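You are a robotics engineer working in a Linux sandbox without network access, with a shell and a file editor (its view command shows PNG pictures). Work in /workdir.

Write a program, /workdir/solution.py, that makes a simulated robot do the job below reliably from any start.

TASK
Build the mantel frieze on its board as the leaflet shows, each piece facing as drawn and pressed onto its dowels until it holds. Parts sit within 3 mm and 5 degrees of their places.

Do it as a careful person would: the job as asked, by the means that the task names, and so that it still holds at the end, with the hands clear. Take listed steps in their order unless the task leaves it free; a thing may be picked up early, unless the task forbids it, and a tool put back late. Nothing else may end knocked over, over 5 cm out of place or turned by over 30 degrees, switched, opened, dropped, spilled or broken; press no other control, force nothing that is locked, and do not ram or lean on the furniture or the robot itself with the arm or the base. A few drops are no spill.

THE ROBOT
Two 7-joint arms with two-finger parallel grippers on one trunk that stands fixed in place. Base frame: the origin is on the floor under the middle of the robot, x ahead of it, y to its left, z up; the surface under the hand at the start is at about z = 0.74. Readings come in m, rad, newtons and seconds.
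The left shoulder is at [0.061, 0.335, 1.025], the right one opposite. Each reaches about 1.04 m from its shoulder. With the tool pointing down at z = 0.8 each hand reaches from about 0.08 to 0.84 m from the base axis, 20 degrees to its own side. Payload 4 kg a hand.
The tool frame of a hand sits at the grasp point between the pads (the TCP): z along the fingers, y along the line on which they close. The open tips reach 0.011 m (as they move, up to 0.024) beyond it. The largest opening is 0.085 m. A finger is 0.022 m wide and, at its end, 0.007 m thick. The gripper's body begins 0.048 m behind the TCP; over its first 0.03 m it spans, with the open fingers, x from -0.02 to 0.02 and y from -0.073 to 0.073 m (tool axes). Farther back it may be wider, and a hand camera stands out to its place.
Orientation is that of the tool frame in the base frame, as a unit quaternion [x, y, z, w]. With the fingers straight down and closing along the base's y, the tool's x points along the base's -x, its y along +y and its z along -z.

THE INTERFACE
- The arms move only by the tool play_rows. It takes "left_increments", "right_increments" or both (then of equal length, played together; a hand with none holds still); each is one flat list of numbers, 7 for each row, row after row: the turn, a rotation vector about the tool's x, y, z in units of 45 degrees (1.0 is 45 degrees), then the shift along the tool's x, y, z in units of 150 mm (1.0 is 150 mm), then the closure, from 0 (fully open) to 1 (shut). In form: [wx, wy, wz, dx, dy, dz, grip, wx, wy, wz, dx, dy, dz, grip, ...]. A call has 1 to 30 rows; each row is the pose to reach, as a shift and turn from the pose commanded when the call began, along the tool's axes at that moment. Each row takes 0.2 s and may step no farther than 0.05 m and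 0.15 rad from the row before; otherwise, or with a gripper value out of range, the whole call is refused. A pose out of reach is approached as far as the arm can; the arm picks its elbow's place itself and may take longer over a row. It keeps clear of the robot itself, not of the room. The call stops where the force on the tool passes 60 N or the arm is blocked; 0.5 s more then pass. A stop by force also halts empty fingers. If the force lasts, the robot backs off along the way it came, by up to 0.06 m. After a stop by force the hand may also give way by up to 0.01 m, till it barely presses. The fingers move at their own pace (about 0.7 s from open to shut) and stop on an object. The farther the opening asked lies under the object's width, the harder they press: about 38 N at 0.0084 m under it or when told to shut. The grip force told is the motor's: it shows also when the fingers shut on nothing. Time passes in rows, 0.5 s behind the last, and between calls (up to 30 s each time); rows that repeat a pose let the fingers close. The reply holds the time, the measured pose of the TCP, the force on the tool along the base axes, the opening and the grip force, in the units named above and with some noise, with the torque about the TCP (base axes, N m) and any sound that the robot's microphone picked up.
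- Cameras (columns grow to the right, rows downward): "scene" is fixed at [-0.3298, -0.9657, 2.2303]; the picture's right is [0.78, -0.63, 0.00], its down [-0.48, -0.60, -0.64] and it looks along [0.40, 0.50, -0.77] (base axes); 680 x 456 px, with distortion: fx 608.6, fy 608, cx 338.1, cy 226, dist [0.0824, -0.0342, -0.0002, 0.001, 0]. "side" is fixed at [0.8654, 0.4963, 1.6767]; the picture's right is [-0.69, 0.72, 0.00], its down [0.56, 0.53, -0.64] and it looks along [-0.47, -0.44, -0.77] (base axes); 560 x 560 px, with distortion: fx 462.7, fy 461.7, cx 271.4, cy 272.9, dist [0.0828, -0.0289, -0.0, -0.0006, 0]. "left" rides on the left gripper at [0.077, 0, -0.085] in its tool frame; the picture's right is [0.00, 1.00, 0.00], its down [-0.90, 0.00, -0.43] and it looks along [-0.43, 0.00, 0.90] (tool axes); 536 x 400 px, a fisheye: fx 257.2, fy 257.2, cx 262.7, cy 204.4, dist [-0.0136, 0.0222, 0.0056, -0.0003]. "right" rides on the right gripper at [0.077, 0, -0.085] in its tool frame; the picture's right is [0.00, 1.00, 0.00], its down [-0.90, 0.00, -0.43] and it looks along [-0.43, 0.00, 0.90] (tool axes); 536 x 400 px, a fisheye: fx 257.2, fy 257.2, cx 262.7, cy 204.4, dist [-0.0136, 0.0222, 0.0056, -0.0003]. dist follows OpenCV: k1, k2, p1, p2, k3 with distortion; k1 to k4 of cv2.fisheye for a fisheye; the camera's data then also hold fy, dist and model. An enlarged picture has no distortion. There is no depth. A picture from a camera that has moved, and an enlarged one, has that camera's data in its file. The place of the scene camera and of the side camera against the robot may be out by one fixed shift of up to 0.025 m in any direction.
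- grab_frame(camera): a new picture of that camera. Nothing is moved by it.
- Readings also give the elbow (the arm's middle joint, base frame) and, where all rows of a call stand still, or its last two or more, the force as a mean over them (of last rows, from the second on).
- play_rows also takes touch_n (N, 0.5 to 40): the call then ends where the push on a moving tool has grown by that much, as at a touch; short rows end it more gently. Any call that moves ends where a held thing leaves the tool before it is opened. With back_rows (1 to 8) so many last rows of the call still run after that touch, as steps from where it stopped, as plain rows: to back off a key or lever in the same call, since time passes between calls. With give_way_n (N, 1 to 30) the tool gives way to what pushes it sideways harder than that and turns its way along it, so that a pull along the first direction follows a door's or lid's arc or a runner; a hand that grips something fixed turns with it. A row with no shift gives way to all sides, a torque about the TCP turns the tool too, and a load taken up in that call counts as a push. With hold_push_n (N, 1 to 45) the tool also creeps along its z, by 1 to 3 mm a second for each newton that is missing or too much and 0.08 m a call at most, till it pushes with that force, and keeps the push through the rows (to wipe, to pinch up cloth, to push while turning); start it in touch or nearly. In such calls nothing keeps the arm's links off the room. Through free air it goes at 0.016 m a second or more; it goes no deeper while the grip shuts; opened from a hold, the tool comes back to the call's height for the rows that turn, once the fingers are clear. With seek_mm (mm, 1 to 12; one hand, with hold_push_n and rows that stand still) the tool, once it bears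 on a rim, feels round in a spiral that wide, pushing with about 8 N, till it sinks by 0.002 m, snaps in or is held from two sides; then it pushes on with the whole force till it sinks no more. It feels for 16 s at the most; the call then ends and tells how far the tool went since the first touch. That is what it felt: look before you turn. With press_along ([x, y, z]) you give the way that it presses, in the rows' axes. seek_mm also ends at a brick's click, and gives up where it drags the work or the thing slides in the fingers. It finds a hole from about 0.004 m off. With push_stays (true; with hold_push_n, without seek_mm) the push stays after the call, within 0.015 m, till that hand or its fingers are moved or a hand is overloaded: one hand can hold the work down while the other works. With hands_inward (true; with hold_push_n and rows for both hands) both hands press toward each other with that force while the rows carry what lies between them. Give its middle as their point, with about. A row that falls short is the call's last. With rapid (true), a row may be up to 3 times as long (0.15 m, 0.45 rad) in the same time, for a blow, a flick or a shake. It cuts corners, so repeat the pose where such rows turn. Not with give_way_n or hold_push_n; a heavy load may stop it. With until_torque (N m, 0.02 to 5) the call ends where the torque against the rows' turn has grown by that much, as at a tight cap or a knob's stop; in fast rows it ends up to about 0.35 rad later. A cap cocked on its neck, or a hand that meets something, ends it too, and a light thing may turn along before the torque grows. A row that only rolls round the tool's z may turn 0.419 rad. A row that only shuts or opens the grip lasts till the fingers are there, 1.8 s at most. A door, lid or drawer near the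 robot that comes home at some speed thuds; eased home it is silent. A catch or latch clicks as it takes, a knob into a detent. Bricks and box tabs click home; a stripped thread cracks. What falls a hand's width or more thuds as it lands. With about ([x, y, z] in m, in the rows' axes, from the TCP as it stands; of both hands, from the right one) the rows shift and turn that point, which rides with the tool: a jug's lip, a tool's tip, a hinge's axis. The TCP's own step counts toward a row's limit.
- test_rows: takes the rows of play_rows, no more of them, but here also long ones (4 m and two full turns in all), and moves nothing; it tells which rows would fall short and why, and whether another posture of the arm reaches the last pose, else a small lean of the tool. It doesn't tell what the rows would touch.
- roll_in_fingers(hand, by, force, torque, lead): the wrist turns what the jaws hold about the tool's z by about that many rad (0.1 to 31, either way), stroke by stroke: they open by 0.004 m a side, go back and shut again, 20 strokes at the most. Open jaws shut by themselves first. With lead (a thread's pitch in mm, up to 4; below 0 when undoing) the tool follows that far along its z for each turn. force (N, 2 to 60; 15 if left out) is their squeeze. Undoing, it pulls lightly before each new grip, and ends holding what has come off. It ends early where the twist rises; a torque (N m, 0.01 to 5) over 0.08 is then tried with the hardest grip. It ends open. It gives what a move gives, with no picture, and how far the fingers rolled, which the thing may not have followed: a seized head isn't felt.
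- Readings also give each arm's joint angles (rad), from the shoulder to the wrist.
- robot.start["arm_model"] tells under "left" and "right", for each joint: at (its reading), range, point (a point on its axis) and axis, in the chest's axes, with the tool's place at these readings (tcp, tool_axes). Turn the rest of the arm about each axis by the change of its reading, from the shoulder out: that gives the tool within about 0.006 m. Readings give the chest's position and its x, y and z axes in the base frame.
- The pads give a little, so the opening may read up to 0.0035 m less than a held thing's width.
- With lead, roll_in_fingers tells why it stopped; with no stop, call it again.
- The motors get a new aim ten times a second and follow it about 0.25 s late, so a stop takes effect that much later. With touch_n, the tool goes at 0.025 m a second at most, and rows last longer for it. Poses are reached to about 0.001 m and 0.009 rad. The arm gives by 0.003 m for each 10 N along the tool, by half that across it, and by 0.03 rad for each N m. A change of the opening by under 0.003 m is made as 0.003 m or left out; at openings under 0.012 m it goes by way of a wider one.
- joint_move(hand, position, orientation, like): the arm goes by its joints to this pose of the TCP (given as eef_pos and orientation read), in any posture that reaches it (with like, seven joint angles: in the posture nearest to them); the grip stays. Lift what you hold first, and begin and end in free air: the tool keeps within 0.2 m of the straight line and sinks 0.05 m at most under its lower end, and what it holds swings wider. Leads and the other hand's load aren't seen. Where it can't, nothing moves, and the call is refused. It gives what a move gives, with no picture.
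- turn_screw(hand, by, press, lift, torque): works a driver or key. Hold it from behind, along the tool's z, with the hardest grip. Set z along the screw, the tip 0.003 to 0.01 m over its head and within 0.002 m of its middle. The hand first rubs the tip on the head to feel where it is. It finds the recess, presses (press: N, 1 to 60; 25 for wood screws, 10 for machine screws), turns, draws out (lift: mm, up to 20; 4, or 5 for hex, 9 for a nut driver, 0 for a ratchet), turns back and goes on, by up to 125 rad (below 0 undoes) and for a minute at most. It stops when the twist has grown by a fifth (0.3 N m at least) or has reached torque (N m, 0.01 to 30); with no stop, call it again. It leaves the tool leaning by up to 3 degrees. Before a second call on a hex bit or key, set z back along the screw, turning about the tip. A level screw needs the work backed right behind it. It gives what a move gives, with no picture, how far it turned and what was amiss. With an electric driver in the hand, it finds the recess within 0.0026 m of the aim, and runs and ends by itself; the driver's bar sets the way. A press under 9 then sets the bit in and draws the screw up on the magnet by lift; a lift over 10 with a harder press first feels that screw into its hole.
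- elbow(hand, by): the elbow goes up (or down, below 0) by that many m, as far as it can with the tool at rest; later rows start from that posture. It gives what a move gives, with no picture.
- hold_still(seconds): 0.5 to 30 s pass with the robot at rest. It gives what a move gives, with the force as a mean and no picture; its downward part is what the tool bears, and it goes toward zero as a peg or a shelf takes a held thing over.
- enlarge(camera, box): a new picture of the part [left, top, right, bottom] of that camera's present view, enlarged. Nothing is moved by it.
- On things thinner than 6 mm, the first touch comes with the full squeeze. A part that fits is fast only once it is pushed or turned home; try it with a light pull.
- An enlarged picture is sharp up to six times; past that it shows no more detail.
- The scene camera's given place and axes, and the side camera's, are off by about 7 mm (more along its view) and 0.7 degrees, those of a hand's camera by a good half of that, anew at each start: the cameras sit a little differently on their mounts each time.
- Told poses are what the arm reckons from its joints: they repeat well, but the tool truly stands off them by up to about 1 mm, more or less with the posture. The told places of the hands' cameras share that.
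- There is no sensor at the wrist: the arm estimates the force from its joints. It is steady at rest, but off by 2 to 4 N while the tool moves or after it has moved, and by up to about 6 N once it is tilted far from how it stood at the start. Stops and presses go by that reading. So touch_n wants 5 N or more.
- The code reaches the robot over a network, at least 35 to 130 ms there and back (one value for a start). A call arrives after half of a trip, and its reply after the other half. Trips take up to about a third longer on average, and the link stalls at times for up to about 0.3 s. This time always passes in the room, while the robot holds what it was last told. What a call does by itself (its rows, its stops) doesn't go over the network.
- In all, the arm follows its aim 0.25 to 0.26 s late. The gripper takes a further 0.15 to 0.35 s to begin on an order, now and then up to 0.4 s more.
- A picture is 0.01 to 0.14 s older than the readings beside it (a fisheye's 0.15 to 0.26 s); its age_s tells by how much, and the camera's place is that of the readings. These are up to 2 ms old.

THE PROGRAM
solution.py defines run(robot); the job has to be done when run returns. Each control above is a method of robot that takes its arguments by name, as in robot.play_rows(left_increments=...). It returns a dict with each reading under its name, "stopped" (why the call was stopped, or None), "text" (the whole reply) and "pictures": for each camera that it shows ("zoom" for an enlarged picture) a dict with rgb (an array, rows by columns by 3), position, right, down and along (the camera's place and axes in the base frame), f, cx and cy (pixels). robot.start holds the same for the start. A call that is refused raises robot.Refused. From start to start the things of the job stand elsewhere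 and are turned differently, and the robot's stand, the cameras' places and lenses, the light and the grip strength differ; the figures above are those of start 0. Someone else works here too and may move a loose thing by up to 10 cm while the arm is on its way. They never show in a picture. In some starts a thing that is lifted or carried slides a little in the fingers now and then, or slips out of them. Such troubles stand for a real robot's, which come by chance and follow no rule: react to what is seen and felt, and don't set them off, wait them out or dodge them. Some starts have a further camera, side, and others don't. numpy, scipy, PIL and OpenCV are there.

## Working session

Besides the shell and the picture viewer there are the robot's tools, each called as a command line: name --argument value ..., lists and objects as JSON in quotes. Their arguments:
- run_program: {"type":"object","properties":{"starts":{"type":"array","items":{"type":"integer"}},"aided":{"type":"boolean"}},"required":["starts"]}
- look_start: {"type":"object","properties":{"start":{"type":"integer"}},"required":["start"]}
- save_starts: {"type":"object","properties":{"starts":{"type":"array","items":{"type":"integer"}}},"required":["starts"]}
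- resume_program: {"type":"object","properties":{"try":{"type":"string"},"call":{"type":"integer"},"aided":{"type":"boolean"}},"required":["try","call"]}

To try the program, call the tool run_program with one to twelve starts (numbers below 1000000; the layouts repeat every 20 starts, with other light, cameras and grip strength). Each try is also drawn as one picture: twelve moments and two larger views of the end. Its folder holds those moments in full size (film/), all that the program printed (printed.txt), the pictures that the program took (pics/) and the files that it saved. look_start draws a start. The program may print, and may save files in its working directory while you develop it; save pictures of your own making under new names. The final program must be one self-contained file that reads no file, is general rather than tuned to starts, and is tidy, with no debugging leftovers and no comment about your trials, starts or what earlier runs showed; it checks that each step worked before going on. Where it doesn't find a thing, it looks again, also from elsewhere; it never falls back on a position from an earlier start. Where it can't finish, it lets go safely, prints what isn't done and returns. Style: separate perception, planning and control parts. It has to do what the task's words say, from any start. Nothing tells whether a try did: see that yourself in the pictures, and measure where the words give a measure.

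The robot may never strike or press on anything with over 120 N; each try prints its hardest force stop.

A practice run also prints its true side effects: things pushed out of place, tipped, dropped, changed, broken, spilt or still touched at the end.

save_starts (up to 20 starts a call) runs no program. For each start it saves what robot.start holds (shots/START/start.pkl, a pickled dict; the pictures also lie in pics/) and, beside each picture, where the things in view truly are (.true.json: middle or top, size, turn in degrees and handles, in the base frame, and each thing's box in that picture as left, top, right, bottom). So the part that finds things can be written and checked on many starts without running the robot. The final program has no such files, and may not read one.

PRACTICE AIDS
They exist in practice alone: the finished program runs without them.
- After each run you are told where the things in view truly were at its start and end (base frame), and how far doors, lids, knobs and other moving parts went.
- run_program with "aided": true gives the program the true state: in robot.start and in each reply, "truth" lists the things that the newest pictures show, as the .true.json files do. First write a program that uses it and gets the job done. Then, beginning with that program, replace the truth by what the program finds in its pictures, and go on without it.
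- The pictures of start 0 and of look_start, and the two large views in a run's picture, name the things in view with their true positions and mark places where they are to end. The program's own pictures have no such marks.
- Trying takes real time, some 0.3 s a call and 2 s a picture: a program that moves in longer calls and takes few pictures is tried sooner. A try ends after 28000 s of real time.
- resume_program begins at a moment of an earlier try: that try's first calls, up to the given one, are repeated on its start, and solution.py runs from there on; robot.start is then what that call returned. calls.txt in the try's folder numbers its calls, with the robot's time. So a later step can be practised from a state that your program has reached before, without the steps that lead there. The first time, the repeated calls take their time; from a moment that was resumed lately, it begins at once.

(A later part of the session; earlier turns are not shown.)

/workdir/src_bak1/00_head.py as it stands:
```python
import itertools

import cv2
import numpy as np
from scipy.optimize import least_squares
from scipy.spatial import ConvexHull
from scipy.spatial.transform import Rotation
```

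```bash
cd /workdir; cat src/70_job*
```

```text
# ======================================================================================
# Control, part 2: moving about, and looking
# ======================================================================================

class Scout:
    """Moves the hands through free air, and uses their cameras to learn the scene."""

    SURVEY = ((0.39, 0.47, 0, -10), (0.39, 0.13, 0, -10),       # the camera's x and y; yaw, pitch
              (0.70, 0.13, 180, -18), (0.70, 0.47, 180, -18))
    SURVEY_HEIGHT = 1.16
    WIDE = box_corners((-0.75, -1.0, 1), (0.75, 0.55, 1))        # in the camera's frame
    CALIBRATION = ((170, 0, 0.11), (80, -15, 0.13), (0, 0, 0.13), (0, -25, 0.03), (0, 22, 0.05))    # yaw, pitch, y
    EASY_POSTURE = (-0.8, 0.4, 0.0, 1.9, 0.0, 1.1, 0.0)

    def __init__(self, body, scene, planner):
        self.body, self.scene, self.planner = body, scene, planner

    def go(self, arm, goal, tolerance=5 * MM):
        arrived = self.body.play(arm, self.planner.route(arm, goal) + [goal] * 2)
        miss = to_twist(inverse(goal) @ arm.pose)
        if not arrived or max(np.linalg.norm(miss[:3]), 0.1 * np.linalg.norm(miss[3:])) > tolerance:
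            self.planner.failures.append((arm, goal))
            raise Setback(f"the {arm.name} hand did not get to its pose")

    def park(self, arm):
        if np.linalg.norm(arm.aim[:3, 3] - arm.home[:3, 3]) > 0.03:
            self.go(arm, arm.home, 0.03)

    def make_ready(self, arm):
        """Clear the other arm out of the way, and unwind this one if its shoulder has flipped."""
        if not self.body.other(arm).load:
            self.park(self.body.other(arm))
        if not arm.load and (np.abs(arm.joints[[0, 2]]).max() > 2.2 or arm.joints[1] < -0.3):
            self.park(arm)
            self.body.change_posture(arm, self.EASY_POSTURE)

    def take_viewpoint(self, arms, target, distance, sight=-EZ, **wishes):
        """Bring the camera of the arm that suits best to look at the target; returns that arm."""
        choices = [(*self.planner.viewpoint(arm, target, distance, sight, **wishes), arm) for arm in arms]
        _, tool, arm = min(choices, key=lambda choice: choice[0])
        if tool is None:
            raise Setback("there is no pose to look from")
        self.make_ready(arm)
        self.go(arm, tool, 0.02)
        return arm

    def look_at(self, target, distance, field, sight=-EZ, **wishes):
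        """A picture of the field, which is a set of points round the target."""
        return self.body.look(self.take_viewpoint(self.body.arms, target, distance, sight, **wishes), field)

    def survey(self, nudge):
        """Wide pictures of the whole table, as {arm: views}."""
        views = {arm: [] for arm in self.body.arms}
        for arm in self.body.arms:
            self.make_ready(arm)
            for x, y, yaw, pitch in self.SURVEY:
                tool = hand_pose((0, 0, 0), yaw * DEG, pitch * DEG)
                tool[:3, 3] = np.add((x, y * arm.side, self.SURVEY_HEIGHT), nudge) - (tool @ arm.mount)[:3, 3]
                self.go(arm, arm.reach.pulled_in(tool), 0.03)
                views[arm].append(self.body.look_ahead(arm, self.WIDE, 4 * MM))
            change = table_warmth(views[arm])
            arm.table_warmth += change
            for view in views[arm]:
                view.warmth -= change
        return views

    def calibrate(self, arm):
        """Find how the camera truly sits on the hand, from pictures of the board's dowels."""
        views, fits = [], []
        for yaw, pitch, y in self.CALIBRATION:
            board = self.scene.board
            target = board[:3, 3] + EY * y * arm.side
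            attitude = hand_pose((0, 0, 0), yaw * DEG * arm.side, pitch * DEG)
            self.take_viewpoint([arm], target, 0.21, attitude[:3, :3] @ CLEAR_SIGHT, attitude=attitude)
            view = self.body.look(arm, target + box_corners((-0.1, -0.1, 0), (0.1, 0.1, 0)))
            ways = [board] if fits else [board, board @ turn(EZ, np.pi)]
            fit = max((fit_board(view, way, [0.006, 0.006, 0.005, 0.01, 0.01, 0.02], (24, 12, 5, 3)) for way in ways),
                      key=lambda fit: fit.matches[0].weights.sum())
            if len(fit.matches[0].points) >= 12:
                views.append(view)
                fits.append(fit)
                self.scene.board = fit.pose
        if len(fits) < 4:
            raise Setback("the board's dowels did not show")
        mount, board, scatter = solve_mount(views, fits, arm.mount, self.scene.board)
        if scatter > 2:
            raise Setback("the pictures of the board did not agree")
        arm.mount, arm.board = mount, board

    def take_bearings(self, nudge):
        scene, survey = self.scene, self.survey(nudge)
        views = [view for arm_views in survey.values() for view in arm_views]
        overview = Overview(views, scene.table_height)
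        scene.board = overview.board()
        if scene.board is None:
            raise Setback("the board was not found")
        scene.stand = overview.stand(scene.board)
        for arm in self.body.arms[::-1]:
            self.calibrate(arm)
            for view in survey[arm]:
                view.camera = view.tool @ arm.mount
        middle = np.mean([arm.board[:3, 3] for arm in self.body.arms], 0)
        scene.board = shift(*middle) @ turn(EZ, heading(arm.board))
        scene.table_height = middle[2] - BOARD_THICKNESS * MM
        overview = Overview(views, scene.table_height)
        scene.table_outline, scene.stand = overview.table_outline(), overview.stand(scene.board)
        refresh(scene, views, scene.table_outline.min(0), scene.table_outline.max(0))

    def survey_again(self, nudge):
        views = [view for arm_views in self.survey(nudge).values() for view in arm_views]
        outline = self.scene.table_outline
        refresh(self.scene, views, outline.min(0), outline.max(0), [piece for piece in self.scene.loose if not piece.askew])

    def whole_view(self, piece):
        corners = apply(piece.pose, box_corners(piece.kind.low - 0.025, piece.kind.high + 0.025))
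        wishes = {"wide": piece.pose[:3, 1]} if piece.kind.is_long else {}
        return self.look_at(piece.middle, 0.3 if piece.kind.is_long else 0.2, corners, **wishes), corners

    def outer_end(self, piece):
        """The end of a strip that the arms can best look at, and the level direction it faces."""
        outward = unit(piece.pose[:3, 1] * (1, 1, 0))
        ends = [(piece.middle + side * piece.kind.high[1] * outward, side * outward) for side in (1, -1)]
        return min(ends, key=lambda end: min(self.planner.viewpoint(arm, end[0], 0.19, -EZ - 1.1 * end[1])[0]
                                             for arm in self.body.arms))

    def inspect(self, piece):
        """Identify a piece on the table anew from close by; returns what is found in its stead."""
        view, corners = self.whole_view(piece)
        found = refresh(self.scene, [view], corners.min(0)[:2] - 0.03, corners.max(0)[:2] + 0.03, [piece])
        found = [new for new in found if new.kind.hull.distance(apply(inverse(new.pose), piece.middle)) < 0.01]
        for new in found:
            if new.kind.is_long:
                end, outward = self.outer_end(new)
                end_view = self.look_at(end, 0.19, end + box_corners((-0.035,) * 3, (0.035,) * 3), -EZ - 1.1 * outward)
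                read_profile(new, end_view, [view], self.scene.table_height)
            new.inspected = True
        return found

    def seek(self, lost):
        """Look from three sides for a piece that has been moved, or has fallen, near where it was."""
        scene, kind = self.scene, lost.kind
        point, outward, radius = lost.middle, EY, 0.15
        sights = [(0, 0.35, -1), (0.35, 0, -1), (0, -0.35, -1)]
        if kind.is_long:
            (point, outward), radius = self.outer_end(lost), 0.11
            sights = [-EZ - ahead * outward + aside * np.cross(EZ, outward)
                      for ahead, aside in ((0.3, 0.35), (0.8, 0), (0.3, -0.35))]
        point = np.r_[point[:2], scene.table_height]
        field = point + box_corners((-radius, -radius, 0), (radius, radius, 0))
        views = [self.look_at(point, 2 * radius, field, sight) for sight in sights]
        scene.forget([lost])
        piece = search(scene, views, kind, point, radius, outward)
        if piece and piece.askew and kind.is_long:
            views.append(self.whole_view(piece)[0])
            piece.pose = fit_freely(scene, views, piece, 4 * MM, point).pose

    def find(self, kind, near):
        """A loose piece of this kind that has just been seen from close by, or None."""
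        scene = self.scene
        further = iter([lambda: self.survey_again((0.03, 0, -0.02))]
                       + [lambda y=y: self.seek(Piece(kind, scene.board @ shift(x, y)))
                          for x, y in (((0.04, 0), (-0.06, 0), (-0.16, 0)) if kind.is_long else ((0, 0.17), (0, 0), (0, -0.17)))]
                       + [lambda: self.survey_again((-0.03, 0.04, -0.04))])
        for _ in range(30):
            candidates = ([piece for piece in scene.loose if piece.kind is kind]
                          or [piece for piece in scene.loose if piece.kind.is_long == kind.is_long
                              and scene.surplus(piece.kind) > 0 and not piece.inspected])
            if not candidates:
                look_further = next(further, None)
                if look_further is None:
                    break
                look_further()
                continue
            piece = min(candidates, key=lambda piece: np.linalg.norm(piece.middle - near) - piece.askew)
            found = [piece] if piece.askew else self.inspect(piece)
            for new in found:
                if new.kind is kind:
                    return new
            if not found and not kind.is_long:
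                self.seek(piece)
        return None


# ======================================================================================
# Control, part 3: handling one piece
# ======================================================================================

class Handler:
    """Picks a piece up, sets it down or onto its dowels, and presses it home."""

    CLOSE = box_corners((-0.7, -0.65, 1), (0.7, 0.65, 1))        # in the camera's frame
    HOVER = 35 * MM
    OVER_DOWELS = (DOWEL_HEIGHT + 2.5) * MM
    SEATED = 3.5 * MM           # a piece that has dropped onto its dowels stands lower than this
    ASIDE = 2.5 * MM            # a piece comes down this much farther from its neighbours
    GIVE = 0.15 * MM            # by this much the hand gives way to each newton from the side
    PRESS_FORCE = 42.0

    def __init__(self, body, scene, planner, scout):
        self.body, self.scene, self.planner, self.scout = body, scene, planner, scout

    def over(self, tool):
        """The pose that the fingers come down from: above, and square to the line they close on."""
        return shift(*self.HOVER * unit(EZ - tool[2, 1] * tool[:3, 1])) @ tool

    def approach(self, arm, tool, width):
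        self.scout.make_ready(arm)
        arm.opening = min(width + FINGER_SLACK, MAX_OPENING)
        self.scout.go(arm, self.over(tool))

    def grasp(self, arm, piece, tool, width):
        self.body.glide(arm, self.over(tool), rest=0)
        self.body.glide(arm, tool, step=0.005, touch_n=9)
        if np.linalg.norm(arm.pose[:3, 3] - tool[:3, 3]) > 3 * MM:
            self.planner.failures.append((arm, tool))
            raise Setback(f"the fingers met something on their way to the {piece.kind.name}")
        self.body.set_fingers(arm, 0.0)
        if not -3.5 * MM < arm.width - width < 2 * MM:
            self.planner.failures.append((arm, tool))
            raise Setback(f"the fingers did not close on the {piece.kind.name} as they should")
        arm.load, arm.hold, arm.load_width = piece, inverse(piece.pose) @ tool, width

    def check_load(self, arm):
        arm.load.pose = arm.pose @ inverse(arm.hold)
        if arm.width < arm.load_width - 4.5 * MM:
            raise Setback(f"the {arm.load.kind.name} slipped in the fingers")

    def pick(self, move):
        arm, piece = move.arm, move.piece
        grip = inverse(piece.pose) @ move.start @ move.hold
        self.approach(arm, piece.pose @ grip, move.width)
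        if not track(self.scene, self.body.look_ahead(arm, self.CLOSE), piece):
            raise Setback(f"the {piece.kind.name} is not where it was")
        piece.pose = piece.pose @ grip @ inverse(move.hold)
        self.grasp(arm, piece, piece.pose @ move.hold, move.width)
        piece.askew = False
        self.body.glide(arm, shift(z=self.HOVER) @ arm.aim, step=0.012, rest=0)
        self.check_load(arm)

    def ease_off(self, arm):
        """Take back the part of a downward move that only loaded the arm."""
        overtravel = arm.pose[2, 3] - arm.aim[2, 3]
        if overtravel > 1.5 * MM:
            self.body.glide(arm, shift(z=overtravel - 0.5 * MM) @ arm.aim, rest=0)

    def release(self, arm):
        """Open the fingers a little, and draw them up off the piece."""
        arm.load = None
        self.body.set_fingers(arm, arm.width + FINGER_SLACK)
        self.body.glide(arm, self.over(arm.aim), step=0.012, rest=0)

    def sight_load(self, arm, at_board, observer=None, search=False):
        """Measure the load's pose, and the board's beside it; returns the arm's own view."""
        scene, piece = self.scene, arm.load
        self.check_load(arm)
        views = [self.body.look_ahead(arm, self.CLOSE)]
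        tool = views[0].tool
        if at_board:
            scene.set_board(board_in_view(scene, views[0], arm.board, piece.middle))
        if observer:
            end = piece.middle + piece.pose[:3, 1] * 0.19 * np.sign(piece.pose[1, 1] * observer.side)
            view = self.body.look(observer, end + box_corners((-0.06, -0.06, -0.05), (0.06, 0.06, 0.03)))
            view.camera = scene.board @ inverse(board_in_view(scene, view, observer.board, end)) @ view.camera
            views.append(view)
        fit = locate_held(scene, views, piece, tool, search)
        if fit.support < FOUND and not search:
            fit = locate_held(scene, views, piece, tool, True)
        if fit.support < FOUND:
            raise Setback(f"the {piece.kind.name} does not lie in the fingers as it should")
        piece.pose, arm.hold = fit.pose, inverse(fit.pose) @ tool
        return views[0]

    def carry(self, arm, goal):
        self.scout.go(arm, goal @ arm.hold)
        self.check_load(arm)

    def shift_load(self, arm, goal, **options):
        """A short move that takes the load from its measured pose to the goal."""
        self.body.glide(arm, goal @ inverse(arm.load.pose) @ arm.aim, step=0.008, **options)
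        self.check_load(arm)

    def set_down(self, arm, goal):
        piece = arm.load
        self.carry(arm, shift(z=self.HOVER) @ goal)
        self.sight_load(arm, False, search=True)
        self.shift_load(arm, shift(z=self.HOVER) @ goal, rest=0)
        self.shift_load(arm, shift(z=-1 * MM) @ goal, touch_n=8)
        if piece.middle[2] - apply(goal, piece.kind.middle)[2] > 5 * MM:
            raise Setback(f"something is in the way under the {piece.kind.name}")
        piece.pose = shift(*(piece.middle - apply(goal, piece.kind.middle))[:2]) @ goal
        self.release(arm)

    def empty(self, arm):
        """Get rid of whatever is between the fingers: a load is left on a free part of the table."""
        piece = arm.load
        if piece:
            self.body.set_fingers(arm, 0.0)
            piece.pose = arm.pose @ inverse(arm.hold)
            if arm.width > 6 * MM:
                self.scout.make_ready(arm)
                goal = self.planner.resting_place(arm)
                if goal is not None:
                    self.scout.go(arm, shift(z=self.HOVER) @ goal @ arm.hold, 0.01)
                self.body.glide(arm, shift(z=-self.HOVER - 0.015) @ arm.aim, step=0.005, touch_n=7)
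                piece.pose = arm.pose @ inverse(arm.hold)
            arm.load = None
        if arm.opening == 0 and arm.width > 3 * MM:
            self.release(arm)

    def hole_offsets(self, piece, place):
        """How far the piece's holes stand from where they would be at that place, in its axes."""
        holes = np.c_[piece.kind.holes * MM, np.zeros(len(piece.kind.holes))]
        return apply(inverse(place) @ piece.pose, holes) - holes

    def line_up(self, arm, goal, observer):
        """Bring the holes of the load, which has just been sighted, to where they are at the goal."""
        for _ in range(3):
            self.shift_load(arm, goal)
            if not observer:
                return
            self.sight_load(arm, True, observer)
            if np.abs(self.hole_offsets(arm.load, goal)[:, :2]).max() < 0.6 * MM:
                return

    def slide_on(self, arm, goal):
        """Lower the load onto its dowels.  Where it sticks, give way to the side and wriggle it."""
        tare, tool = arm.force, shift(z=-1 * MM) @ goal @ inverse(arm.load.pose) @ arm.aim
        self.body.glide(arm, tool, step=0.008, touch_n=14, pressing=True)
        for radius in (0.5 * MM, 1.0 * MM):
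            height = arm.pose[2, 3] - tool[2, 3]
            if height < self.SEATED + 1 * MM:
                break
            middle = shift(*(arm.force - tare)[:2] * self.GIVE, max(height - 6.5 * MM, 0)) @ tool
            wriggle = [shift(*point) @ middle for point in circle(radius, 6)]
            self.body.play(arm, [middle, *wriggle, middle, middle], pressing=True)
        self.ease_off(arm)
        self.check_load(arm)

    def insert(self, move):
        """Bring the load over its dowels by eye, and slide it onto them."""
        scene, arm, piece = self.scene, move.arm, move.arm.load
        kind, place = piece.kind, inverse(scene.board) @ move.goal

        def over(height, aside=0.0):
            return scene.board @ shift(x=aside * kind.away, z=height) @ place

        beside = [other.kind.high[2] for other in scene.placed if abs(other.slot[0, 3] - place[0, 3]) < 0.045]
        clear = max(beside, default=DOWEL_HEIGHT * MM) + 0.014
        self.carry(arm, over(clear, self.ASIDE))
        observer = self.body.other(arm) if kind.is_long else None
        if observer:
            end = apply(over(0.02), (0, 0.2 * observer.side * np.sign(move.goal[1, 1]), 0))
            self.scout.take_viewpoint([observer], end, 0.19, (0.3 * -kind.away, -0.6 * observer.side, -1))
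        self.sight_load(arm, True, observer, search=True)
        self.shift_load(arm, over(clear, self.ASIDE), rest=0)
        self.shift_load(arm, over(self.OVER_DOWELS, self.ASIDE), touch_n=10)
        self.sight_load(arm, True, observer)
        self.body.sounds = ""
        for _ in range(4):
            if self.planner.clearance(arm, over(0)[None])[0] < -0.5 * MM:
                raise Setback(f"the {kind.name} has slid too far in the fingers")
            self.line_up(arm, over(self.OVER_DOWELS), observer)
            self.slide_on(arm, over(0))
            if self.is_seated(arm, place, observer) or not self.draw_off(arm, place, observer):
                break
        else:
            raise Setback(f"the {kind.name} does not go onto its dowels")
        piece.slot, piece.pose = move.slot, scene.board @ move.slot
        self.release(arm)

    def is_seated(self, arm, place, observer):
        """Whether the load sits low on the dowels of this place on the board."""
        if "snap" in self.body.sounds:
            return True
        self.sight_load(arm, True, observer)
        offsets = np.abs(self.hole_offsets(arm.load, self.scene.board @ place)).max(0)
        return "snap" in self.body.sounds or (offsets[2] < self.SEATED and offsets[:2].max() < 2 * MM)

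    def draw_off(self, arm, place, observer):
        """Raise the load just clear of its dowels.  If the board comes too, lower both and return False."""
        height = self.hole_offsets(arm.load, self.scene.board @ place)[:, 2].min()
        self.body.glide(arm, shift(z=np.clip(self.OVER_DOWELS - height, 2 * MM, 6 * MM)) @ arm.aim)
        view = self.sight_load(arm, True, observer)
        height = self.hole_offsets(arm.load, self.scene.board @ place)[:, 2].min()
        rise = board_rise(self.scene, view, arm.board, arm.load.middle, height)
        if rise > 2.5 * MM:
            self.body.glide(arm, shift(z=-rise) @ arm.pose, step=0.002, pressing=True)
        return rise <= 2.5 * MM

    def push(self, arm, tool):
        """Bear down at this pose with growing force; True if the piece is heard or felt to be home."""
        body = self.body
        body.glide(arm, shift(z=4 * MM) @ tool)
        tare, force = arm.force, np.zeros(3)
        lean_on = np.array([0, 0, -3.0 * MM])
        while body.glide(arm, shift(*lean_on) @ tool, step=0.004, pressing=True) and "snap" not in body.sounds:
            force = arm.force - tare
            if force[2] > self.PRESS_FORCE or lean_on[2] < -0.04:
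                break
            lean_on += np.r_[force[:2] * self.GIVE, -np.clip((self.PRESS_FORCE + 3 - force[2]) * 0.4, 2, 5) * MM]
        is_down = force[2] > self.PRESS_FORCE and abs(arm.pose[2, 3] - tool[2, 3]) < 2.5 * MM
        body.glide(arm, shift(z=0.012) @ tool, step=0.01, rest=1)
        return is_down or "snap" in body.sounds

    def press(self, piece):
        """Press a piece that sits on its dowels: in the middle, and if need be toward its ends."""
        reach = 0.8 * np.abs(piece.kind.holes).max(0) * MM
        is_home = []
        for offset in (0 * reach, reach, -reach):
            choice = None if "snap" in self.body.sounds else self.planner.press_pose(piece, offset)
            if choice:
                arm, tool = choice
                self.scout.make_ready(arm)
                if arm.opening > 0:
                    self.body.glide(arm, self.planner.clear_above(arm), rest=0)
                    self.body.set_fingers(arm, 0.0)
                self.scout.go(arm, shift(z=0.008) @ tool)
                is_home.append(self.push(arm, tool))
        piece.holds = "snap" in self.body.sounds or any(is_home[-1:])
        if not piece.holds:
            piece.slot = None
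            raise Setback(f"the {piece.kind.name} does not go home")


# ======================================================================================
# The job
# ======================================================================================

class Job:
    PATIENCE = 8        # setbacks in a row
    MOST_STEPS = 160

    def __init__(self, robot):
        self.body, self.scene = Body(robot), Scene()
        self.planner = Planner(self.scene, self.body.arms)
        self.scout = Scout(self.body, self.scene, self.planner)
        self.handler = Handler(self.body, self.scene, self.planner, self.scout)
        self.focus = np.array([0.5, 0.0, 0.75])     # where a piece was last taken or left
        self.piece = None                           # the piece in work
        self.setbacks = 0

    def missing(self):
        """The kinds of the pieces that do not yet hold on the board, in the leaflet's order."""
        return [kind for kind in LEAFLET_ORDER
                for _ in range(len(kind.slots) - sum(piece.holds for piece in self.scene.pieces if piece.kind is kind))]

    def move_one(self, kind):
        """Bring a piece of this kind onto its dowels or one stage nearer to them, or make room for it."""
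        piece = self.scout.find(kind, self.focus)
        if piece is None:
            raise GiveUp(f"no {kind.name} is to be found")
        self.focus = piece.middle
        move = self.planner.next_move(piece) or self.make_room(piece)
        self.piece = move.piece
        self.handler.pick(move)
        if move.slot is None:
            self.handler.set_down(move.arm, move.goal)
            self.focus = piece.middle
        else:
            self.handler.insert(move)

    def make_room(self, piece):
        """A move that takes a neighbour away from a piece that the fingers cannot get at."""
        for neighbour in self.planner.crowding(piece):
            for other in [neighbour] if neighbour.askew else self.scout.inspect(neighbour):
                move = self.planner.move_aside(other, piece)
                if move:
                    return move
        self.piece = piece
        raise Setback(f"there is no way to bring the {piece.kind.name} to its place")

    def recover(self):
        """After a setback: empty the hands, and look for the piece that was in work."""
        for arm in self.body.arms:
            self.handler.empty(arm)
        if self.piece and self.piece.slot is None:
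            self.focus = self.piece.middle
            self.scout.seek(self.piece)
        self.piece = None

    def step(self):
        unpressed = [piece for piece in self.scene.placed if not piece.holds]
        if self.scene.table_outline is None:
            self.scout.take_bearings(np.array([0.02, 0.02, -0.01]) * (self.setbacks % 4))
        elif unpressed:
            self.piece = unpressed[0]
            self.handler.press(self.piece)
        else:
            self.move_one(self.missing()[0])
        self.piece = None

    def build(self):
        for _ in range(self.MOST_STEPS):
            if not self.missing():
                return
            try:
                if self.setbacks:
                    self.recover()
                self.step()
                self.setbacks = 0
            except Setback as setback:
                self.setbacks += 1
                if self.setbacks == self.PATIENCE:
                    raise GiveUp(str(setback))
        raise GiveUp("too many steps have failed")

    def clear_hands(self):
        for arm in sorted(self.body.arms, key=lambda arm: arm.load is None):
            for _ in range(3):
                try:
                    self.handler.empty(arm)
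                    self.scout.park(arm)
                    break
                except Setback as setback:
                    print(f"While clearing the hands: {setback}.")


def run(robot):
    job = Job(robot)
    try:
        job.build()
        print("The frieze is built, and every piece holds.")
    except GiveUp as reason:
        print(f"Not finished: {reason}. Still to be fitted: {', '.join(kind.name for kind in job.missing())}.")
    job.clear_hands()
```

```bash
cd /workdir; cat src/00_head.py src/10_geometry.py src/20_parts.py src/25_scene.py
```

```text
import itertools

import cv2
import numpy as np
from numpy.lib.stride_tricks import sliding_window_view
from scipy.optimize import least_squares
from scipy.spatial import ConvexHull
from scipy.spatial.transform import Rotation


# ======================================================================================
# Geometry: poses are 4 x 4 matrices, lengths are in metres
# ======================================================================================

MM = 0.001
DEG = np.pi / 180
EX, EY, EZ = np.eye(3)


def pose(rotation=np.eye(3), position=(0, 0, 0)):
    out = np.eye(4)
    out[:3, :3], out[:3, 3] = rotation, position
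    return out


def shift(x=0.0, y=0.0, z=0.0):
    return pose(position=(x, y, z))


def turn(axis, angle):
    return pose(cv2.Rodrigues(np.asarray(axis, float) * angle)[0])


def inverse(a):
    return pose(a[:3, :3].T, -a[:3, :3].T @ a[:3, 3])


def apply(a, points):
    return np.asarray(points) @ a[:3, :3].T + a[:3, 3]


def unit(v):
    return v / (np.linalg.norm(v, axis=-1, keepdims=True) + 1e-12)


def rotation_vector(a):
    return Rotation.from_matrix(a[:3, :3]).as_rotvec()


def from_twist(twist):
    """Pose from a shift (first three) and a rotation vector (last three)."""
    return pose(cv2.Rodrigues(np.asarray(twist[3:], float))[0], twist[:3])


def to_twist(a):
    return np.r_[a[:3, 3], rotation_vector(a)]


def heading(a):
    """Turn of a frame's x axis about the vertical."""
    return np.arctan2(a[1, 0], a[0, 0])


def wrap(angle):
    return (angle + np.pi) % (2 * np.pi) - np.pi


def turn_between(start, poses):
    return np.arccos(np.clip(((poses[..., :3, :3] * start[:3, :3]).sum((-1, -2)) - 1) / 2, -1, 1))


def tipped_onto(down):
    """The least turn that makes this direction point down."""
    down = unit(np.asarray(down, float))
    axis = np.cross(down, -EZ)
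    return turn(unit(axis) if np.linalg.norm(axis) > 1e-6 else EY, np.arccos(-down[2]))


class Convex:
    """Convex solid given by its corner points."""

    def __init__(self, corners):
        hull = ConvexHull(corners)
        self.corners, planes = hull.points[hull.vertices], hull.equations
        self.planes = planes[np.unique(planes.round(5) + 0.0, axis=0, return_index=True)[1]]

    def distance(self, points):
        """Lower bound of the distance to the solid, negative inside."""
        return (points @ self.planes[:, :3].T + self.planes[:, 3]).max(-1)

    def hides(self, eye, points, margin=0.0):
        """Which points cannot be seen from the eye; the solid is grown by the margin."""
        at_eye = self.planes[:, :3] @ eye + self.planes[:, 3] - margin
        rate = (points - eye) @ self.planes[:, :3].T
        rate[np.abs(rate) < 1e-12] = 1e-12
        crossing = -at_eye / rate
        enter = np.where(rate < 0, crossing, 0.0).max(1)
        leave = np.where(rate > 0, crossing, 1.0).min(1)
        return enter < leave


def box_corners(low, high):
    return np.array(list(itertools.product(*zip(low, high))), float)


class Boxes:
    """Oriented boxes, each given by a frame and its (low, high) corners in that frame."""

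    def __init__(self, groups):
        frames = np.array([frame for frame, bounds in groups for _ in bounds])
        bounds = np.concatenate([np.reshape(bounds, (-1, 2, 3)) for _, bounds in groups])
        self.axes, self.halves = frames[:, :3, :3], (bounds[:, 1] - bounds[:, 0]) / 2
        self.middles = frames[:, :3, 3] + np.einsum("nij,nj->ni", self.axes, bounds.mean(1))

    def lowest(self, frames):
        """Height of the lowest corner, with the boxes carried by each of these frames."""
        up = frames[:, 2, :3]
        depths = (np.abs(np.einsum("fi,nij->fnj", up, self.axes)) * self.halves).sum(2)
        return frames[:, 2, 3] + (up @ self.middles.T - depths).min(1)

    def gaps(self, frames, others, limit):
        """Clearance (up to the limit) from the other boxes, with these carried by each frame."""
        middles = np.einsum("fij,nj->fni", frames[:, :3, :3], self.middles) + frames[:, None, :3, 3]
        radii = np.linalg.norm(self.halves, axis=1) + limit
        out = np.full(len(frames), float(limit))
        for middle, axes, half in zip(others.middles, others.axes, others.halves):
            local = (middles - middle) @ axes
            f, n = np.nonzero(np.square(np.maximum(np.abs(local) - half, 0)).sum(2) < radii ** 2)
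            own = np.swapaxes(axes.T @ frames[f, :3, :3] @ self.axes[n], 1, 2)
            crossed = np.cross(own[:, :, None], np.eye(3)).reshape(-1, 9, 3)
            lines = np.concatenate([np.broadcast_to(np.eye(3), own.shape), own, unit(crossed)], 1)
            apart = (np.abs(np.einsum("pli,pi->pl", lines, local[f, n])) - np.abs(lines) @ half
                     - (np.abs(lines @ np.swapaxes(own, 1, 2)) * self.halves[n, None]).sum(2))
            apart[np.square(lines).sum(2) < 0.5] = -1
            np.minimum.at(out, f, apart.max(1))
        return out


class Shape:
    """Rigid body made of convex solids, with points sampled along the edges a camera can see."""

    SPACING = 1.2 * MM
    CREASE = 24 * DEG

    def __init__(self):
        self.solids = []
        self.corners = np.zeros((0, 3))
        self.edges = np.zeros((0, 13))      # point, direction, two face normals, is a crease

    def add_edge(self, a, b, normal1, normal2, crease=None, spacing=SPACING):
        count = max(1, int(round(np.linalg.norm(b - a) / spacing)))
        along = (np.arange(count)[:, None] + 0.5) / count
        if crease is None:
            crease = normal1 @ normal2 < np.cos(self.CREASE)
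        rest = np.tile(np.r_[unit(b - a), normal1, normal2, crease], (count, 1))
        self.edges = np.vstack([self.edges, np.c_[a + along * (b - a), rest]])

    def add_loft(self, rings, caps=(True, True), solid=True, spacing=SPACING):
        """Surface through rings of points that run anticlockwise about the first-to-last axis."""
        rings = np.asarray(rings, float)
        following = np.roll(rings, -1, 1)
        faces = unit(np.cross(following[:-1] - rings[1:], following[1:] - rings[:-1]))
        axis = unit(np.cross(rings[0], following[0]).sum(0))
        levels, count = rings.shape[:2]
        for k, i in itertools.product(range(levels), range(count)):
            if k < levels - 1:
                self.add_edge(rings[k, i], rings[k + 1, i], faces[k, i - 1], faces[k, i], None, spacing)
            if (k > 0 or caps[0]) and (k < levels - 1 or caps[1]):
                below = faces[k - 1, i] if k > 0 else -axis
                above = faces[k, i] if k < levels - 1 else axis
                self.add_edge(rings[k, i], following[k, i], below, above, None, spacing)
        self.corners = np.vstack([self.corners, *rings])
        if solid:
            self.solids.append(Convex(np.vstack(rings)))

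    def thinned(self, point, radius, count):
        """A copy with only about so many edge points, all near a point that becomes its origin."""
        shape = Shape()
        shape.solids = [Convex(solid.corners - point) for solid in self.solids]
        edges = self.edges[np.linalg.norm(self.edges[:, :3] - point, axis=1) < radius]
        shape.edges = edges[::max(1, (edges[:, 12] > 0).sum() // count)] - np.r_[point, np.zeros(10)]
        return shape

    def visible_edges(self, eye):
        """Edge points and directions seen from the eye (all in the shape's own frame)."""
        points = self.edges[:, :3]
        sight = eye - points
        front1 = (sight * self.edges[:, 6:9]).sum(1) > 0
        front2 = (sight * self.edges[:, 9:12]).sum(1) > 0
        edges = self.edges[(front1 != front2) | (front1 & (self.edges[:, 12] > 0))]
        for solid in self.solids:
            edges = edges[~solid.hides(eye, edges[:, :3], -0.1 * MM)]
        return edges[:, :3], edges[:, 3:6]


def circle(radius, count=24):
    angles = np.arange(count) * 2 * np.pi / count
    return radius * np.c_[np.cos(angles), np.sin(angles)]


def ring(outline, axis, level):
    """A plane outline (mm) as points in space, at the given level (mm) along axis 0, 1 or 2."""
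    points = np.c_[np.full(len(outline), level), np.asarray(outline, float)]
    return np.roll(points, axis, 1) * MM


# ======================================================================================
# The kit and the leaflet (sizes in mm).  The board's frame lies in the middle of its face,
# x toward the cornice, y along the frieze, z up.  A piece's frame lies in its underside,
# between its dowel holes, and is parallel to the board's when the piece is in its place.
# ======================================================================================

BOARD_HALF = np.array([89.0, 215.0])
BOARD_THICKNESS = 18.0
FRAME_WIDTH = 14.0
DOWEL_HEIGHT = 8.1
HOME_HEIGHT = 0.4           # of the underside of a piece that is pressed home
THICK_DOWEL, THIN_DOWEL = 3.8, 2.85
COLUMNS = (180.0, 60.0, -60.0, -180.0)


def rectangle(half_a, half_b, middle=0.0):
    return np.array([(-1, -1), (1, -1), (1, 1), (-1, 1)]) * (half_a, half_b) + (middle, 0)


def add_bevelled_bar(shape, half_x, height, bevel, middle=0.0):
    outline = rectangle(half_x, 24, middle)
    top = rectangle(half_x - bevel, 24 - bevel, middle)
    shape.add_loft([ring(outline, 2, 0), ring(outline, 2, height - bevel), ring(top, 2, height)])


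def grooved_block_shape():
    shape, outline = Shape(), [(-24, 0), (24, 0)]
    for y in (16, 0, -16):
        ridge = [(y + 8, 10.5), (y + 4, 14), (y - 4, 14)]
        outline += ridge
        section = [(y - 8, 0), (y + 8, 0), *ridge, (y - 8, 10.5)]
        shape.solids.append(Convex(np.vstack([ring(section, 0, -35), ring(section, 0, 24)])))
    outline.append((-24, 10.5))
    shape.add_loft([ring(outline, 0, -35), ring(outline, 0, 24)], caps=(True, False), solid=False)
    add_bevelled_bar(shape, 5.5, 17, 0.5, middle=29.5)
    x, y, z = shape.edges[:, :3].T / MM
    shape.edges = shape.edges[(np.abs(x - 24) > 0.01) | (z > 10.5)]     # the cap has no seam
    return shape


def rosette_shape():
    shape = Shape()
    section = [(21, 0), (21, 10.4), (19.5, 13), (17.5, 13), (15.5, 10), (12.5, 10), (10.8, 12.5),
               (9, 12.5), (7, 10.3), (5, 13.3)]
    rings = [ring(circle(radius, 32), 2, z) for radius, z in section]
    shape.add_loft(rings, solid=False)
    shape.solids.append(Convex(np.vstack([rings[0], ring(circle(21, 32), 2, 10)])))
    shoulder = np.abs(shape.edges[:, 2] - 10.4 * MM) < 0.01 * MM
    shape.edges[shoulder, 12] = 0       # rounded: it only shows in outline
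    return shape


def toothed_strip_shape():
    shape = Shape()
    add_bevelled_bar(shape, 6.5, 16, 0.7)
    for y in np.arange(-20, 21, 8):
        shape.add_loft([ring(circle(3.55, 16) + (y, 11.5), 0, -16.5),
                        ring(circle(2.2, 16) + (y, 11.5), 0, -6.5)], caps=(True, False))
    return shape


def tall_block_shape():
    shape = Shape()
    outline = [(-24, 0), (24, 0), (24, 31), (21, 34), (-21, 34), (-24, 31)]
    shape.add_loft([ring(outline, 0, -7), ring(outline, 0, 7)])
    return shape


def strip_shape(top):
    """A long strip, from the (x, z) points of its upper side in order of rising x."""
    shape, length = Shape(), BOARD_HALF[1]
    outline = [(0, top[0][0])] + [(z, x) for x, z in top] + [(0, top[-1][0])]
    shape.add_loft([ring(outline, 1, -length), ring(outline, 1, length)], solid=False)
    for (x0, z0), (x1, z1) in zip(top, top[1:]):
        if x1 > x0:
            section = [(0, x0), (0, x1), (z0, x0), (z1, x1)]
            shape.solids.append(Convex(np.vstack([ring(section, 1, -length), ring(section, 1, length)])))
    return shape


class Kind:
    """One kind of piece: its shape, its dowel holes, and the places it takes on the board."""

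    def __init__(self, name, shape, boxes, downs, pinches, crown, holes, dowel, row, columns,
                 turns=1, away=0, is_dark=False):
        self.name, self.shape, self.dowel, self.is_dark = name, shape, dowel, is_dark
        self.pinches = pinches                          # axes to close the fingers on, with costs
        self.crown = np.array(crown) * MM               # where to press it home
        self.boxes = np.array(boxes, float) * MM        # (low, high) corners; the first is gripped
        self.low, self.high = self.boxes[:, 0].min(0), self.boxes[:, 1].max(0)
        self.middle = (self.low + self.high) / 2
        self.hull = Convex(shape.corners)
        self.holes = np.array(holes, float)
        self.slots = [shift(row * MM, y * MM, HOME_HEIGHT * MM) for y in columns]
        self.symmetries = [turn(EZ, 2 * np.pi * k / turns) for k in range(turns)]
        self.away = away        # along x, the side that is clear of neighbours when it goes on
        self.is_long = self.high[1] > 0.1
        self.rests = [self.resting_on(down) for down in downs]      # upright comes first
        for hole in self.holes:
            rim = ring(circle(dowel + 0.3, 16) + hole, 2, 0)
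            for a, b in zip(rim, np.roll(rim, -1, 0)):
                shape.add_edge(a, b, -EZ, -EZ, True)

    def resting_on(self, down):
        """The piece's pose with this direction down and its middle over the origin of a level top."""
        tipped = tipped_onto(down)
        return shift(*-apply(tipped, self.middle)[:2], -apply(tipped, self.hull.corners)[:, 2].min()) @ tipped

    def cover(self, place):
        """About the area of table that it covers in this pose."""
        return 0.8 * ConvexHull(apply(place, self.hull.corners)[:, :2]).volume

    def nearest_rest(self, place):
        return max(self.rests, key=lambda rest: rest[2, :3] @ place[2, :3])

    def settled(self, place, height):
        """The pose nearest to this one in which the piece rests on a level top at that height."""
        rest = self.nearest_rest(place)
        return shift(*apply(place, self.middle)[:2], height) @ turn(EZ, heading(place @ inverse(rest))) @ rest


QUARTER_ROUND = [(4 - 12 * np.cos(a), 14 + 12 * np.sin(a)) for a in np.arange(7) * 15 * DEG]
CORNICE_TOP = [(-15, 38), (-3, 38), (-3, 40), (0, 40), (2, 43), (9, 47), (11, 52), (15, 52)]

GROOVED = Kind("grooved block", grooved_block_shape(),
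               boxes=[((-35, -24, 0), (35, 24, 11)), ((-35, -24, 0), (35, 24, 14)),
                      ((24, -24, 0), (35, 24, 17))],
               downs=[-EZ, (-0.05, 0, 1), EY, -EY], pinches={1: 0, 0: 0.3, 2: 1.5}, crown=(0, 0, 14),
               holes=[(-18, 0), (18, 0)], dowel=THICK_DOWEL, row=-7.7, columns=COLUMNS)
ROSETTE = Kind("rosette", rosette_shape(),
               boxes=[((-21, -7, 0), (21, 7, 10.5)), ((-19.5, -19.5, 0), (19.5, 19.5, 13.3))],
               downs=[-EZ, EZ], pinches={0: 0, 2: 1.5}, crown=(0, 0, 13.3),
               holes=[(0, 0)], dowel=THICK_DOWEL, row=-7.7, columns=(120, 0, -120), turns=12,
               is_dark=True)
BAND = Kind("dark band", strip_shape([(-7, 21), (-6, 22), (6, 22), (7, 21)]),
            boxes=[((-7, -215, 0), (7, 215, 22))],
            downs=[-EZ, EX], pinches={0: 0, 2: 0.5}, crown=(0, 0, 22),
            holes=[(0, -120), (0, 120)], dowel=THIN_DOWEL, row=-50.3, columns=(0,), turns=2, away=-1,
            is_dark=True)
TOOTHED = Kind("toothed strip", toothed_strip_shape(),
               boxes=[((-6.5, -24, 0), (6.5, 24, 16)), ((-16.5, -24, 8), (0, 24, 15))],
               downs=[-EZ, EZ, EX, EY, -EY], pinches={1: 0, 0: 1.5, 2: 1}, crown=(0, 0, 16),
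               holes=[(0, -14), (0, 14)], dowel=THIN_DOWEL, row=-64.4, columns=COLUMNS, away=-1)
MOULDING = Kind("rounded moulding", strip_shape(QUARTER_ROUND + [(8, 26)]),
                boxes=[((-8, -215, 0), (8, 215, 17.5)), ((-6.5, -215, 0), (8, 215, 22)),
                       ((-3, -215, 0), (8, 215, 26))],
                downs=[-EZ, EX, -EX], pinches={0: 0, 2: 1.5}, crown=(4.5, 0, 26),
                holes=[(0, -150), (0, 150)], dowel=THIN_DOWEL, row=36.0, columns=(0,), away=1)
TALL = Kind("tall block", tall_block_shape(),
            boxes=[((-7, -24, 0), (7, 24, 31)), ((-7, -22, 0), (7, 22, 34))],
            downs=[-EZ, EX, EZ, EY], pinches={1: 0, 0: 0.3, 2: 0.3}, crown=(0, 0, 34),
            holes=[(0, -14), (0, 14)], dowel=THIN_DOWEL, row=51.6, columns=COLUMNS, turns=2, away=1)
CORNICE = Kind("cornice", strip_shape(CORNICE_TOP),
               boxes=[((-15, -215, 0), (15, 215, 38)), ((-3, -215, 0), (15, 215, 46)),
                      ((8, -215, 0), (15, 215, 52))],
               downs=[-EZ, EX, -EX], pinches={0: 0, 2: 3}, crown=(13, 0, 52),
               holes=[(0, -120), (0, 120)], dowel=THICK_DOWEL, row=74.2, columns=(0,), away=1)

LEAFLET_ORDER = (GROOVED, ROSETTE, BAND, TOOTHED, MOULDING, TALL, CORNICE)
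SMALL_KINDS = tuple(kind for kind in LEAFLET_ORDER if not kind.is_long)
LONG_KINDS = tuple(kind for kind in LEAFLET_ORDER if kind.is_long)
DOWELS = np.array([(*(slot[:2, 3] / MM + hole), kind.dowel)
                   for kind in LEAFLET_ORDER for slot in kind.slots for hole in kind.holes])


def board_outline():
    shape, corners = Shape(), ring(rectangle(*BOARD_HALF), 2, 0)
    for a, b in zip(corners, np.roll(corners, -1, 0)):
        shape.add_edge(a, b, EZ, unit(np.cross(b - a, EZ)), spacing=2.5 * MM)
    return shape


LEAFLET_WIDTH = 0.40
BOARD_OUTLINE = board_outline()
BOARD_BOX = np.array([(*-BOARD_HALF, -BOARD_THICKNESS), (*BOARD_HALF, 0)]) * MM
FRAME_BOX = BOARD_BOX + np.array([(-FRAME_WIDTH, -FRAME_WIDTH, 0), (FRAME_WIDTH, FRAME_WIDTH, -4)]) * MM


# The robot's trunk in the base frame, and the hand in its tool frame.

TRUNK_BOX = np.array([(-0.2, -0.42, 0.0), (0.13, 0.42, 1.6)])
MAX_OPENING = 0.0853


def finger_reach(opening):
    """How far the fingertips stand beyond the TCP: they swing on links as they close."""
    return np.sqrt(0.0575 ** 2 - (opening / 2 - 0.0055) ** 2) - 0.033


def hand_boxes(opening, slack=0.0):
    """(low, high) corners of boxes round the hand; the slack is room for the fingers to open by."""
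    inner, outer, tip = opening / 2, (opening + slack) / 2, finger_reach(opening)
    fingers = [((-half_width, near, tip - back), (half_width, far, tip - front))
               for thickness, front, back, half_width in ((0.0072, 0, 0.007, 0.011),
                                                          (0.0145, 0.007, 0.038, 0.011),
                                                          (0.0400, 0.038, 0.073, 0.019))
               for near, far in ((inner, outer + thickness), (-outer - thickness, -inner))]
    return np.array(fingers + [((-0.020, -0.073, -0.110), (0.020, 0.073, -0.048)),      # links
                               ((-0.040, -0.042, -0.250), (0.040, 0.042, -0.105)),      # body
                               ((-0.057, -0.018, -0.130), (-0.035, 0.018, -0.087)),     # plug
                               ((0.040, -0.015, -0.130), (0.100, 0.015, -0.090)),       # camera
                               ((0.035, -0.049, -0.182), (0.088, 0.049, -0.146)),       # bracket
                               ((-0.052, -0.052, -0.360), (0.052, 0.052, -0.250))])     # wrist


# ======================================================================================
# The scene: what is believed to be where
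# ======================================================================================

class Piece:
    def __init__(self, kind, place, score=0.0):
        self.kind, self.pose, self.score = kind, place, score
        self.slot = None        # its place on the board, once it sits there
        self.holds = False      # pressed home
        self.inspected = False
        self.askew = False      # it has fallen, and does not rest flat on the table

    @property
    def middle(self):
        return apply(self.pose, self.kind.middle)

    def outline_points(self):
        return apply(self.pose, self.kind.shape.edges[::25, :3])

    def blockers(self, margin=0.5 * MM):
        return [(self.pose, self.kind.hull, margin)]


class Scene:
    """The table, the board, the leaflet's stand and the pieces, in the base frame."""

    def __init__(self):
        self.table_height = 0.74
        self.table_outline = None
        self.board = None
        self.stand = []         # (frame, box) round the leaflet's stand, if it was seen
        self.pieces = []

    @property
    def loose(self):
        return [piece for piece in self.pieces if piece.slot is None]

    @property
    def placed(self):
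        return [piece for piece in self.pieces if piece.slot is not None]

    def free_slots(self, kind):
        return [slot for slot in kind.slots if not any(piece.slot is slot for piece in self.pieces)]

    def surplus(self, kind):
        return sum(piece.kind is kind for piece in self.pieces) - len(kind.slots)

    def forget(self, pieces):
        self.pieces = [piece for piece in self.pieces if piece not in pieces]

    def set_board(self, board):
        self.board = board
        for piece in self.placed:
            piece.pose = board @ piece.slot

    def inside_table(self, points):
        """How far these points lie inside the table's edge."""
        corners = self.table_outline
        sides = unit(np.roll(corners, -1, 0) - corners)
        inward = np.c_[-sides[:, 1], sides[:, 0]]
        return (np.asarray(points)[..., :2] @ inward.T - (corners * inward).sum(1)).min(-1)

    def obstacles(self, without=None, further=()):
        """Boxes round everything that stands on the table."""
        groups = [(np.eye(4), [TRUNK_BOX]), *self.stand, *further]
        if self.board is not None:
            dowels = [((x - r, y - r, 0), (x + r, y + r, DOWEL_HEIGHT)) for x, y, r in DOWELS]
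            groups.append((self.board, [BOARD_BOX, FRAME_BOX, *np.array(dowels) * MM]))
        return Boxes(groups + [(piece.pose, piece.kind.boxes) for piece in self.pieces if piece is not without])

    def stand_blockers(self):
        return [(frame, Convex(box_corners(*box)), 2 * MM) for frame, boxes in self.stand for box in boxes]

    def fixed_blockers(self):
        board = [(self.board, Convex(box_corners(*box)), 2 * MM) for box in (BOARD_BOX, FRAME_BOX)]
        return board + self.stand_blockers() + self.blockers(self.placed, 2 * MM)

    @staticmethod
    def blockers(pieces, margin=0.5 * MM):
        return [blocker for piece in pieces for blocker in piece.blockers(margin)]

    def near(self, piece, distance):
        """The other pieces that come within about this distance of it."""
        return [other for other in self.pieces if other is not piece
                and min(a.kind.hull.distance(apply(inverse(a.pose), b.middle))
                        for a, b in ((piece, other), (other, piece))) < distance]
```

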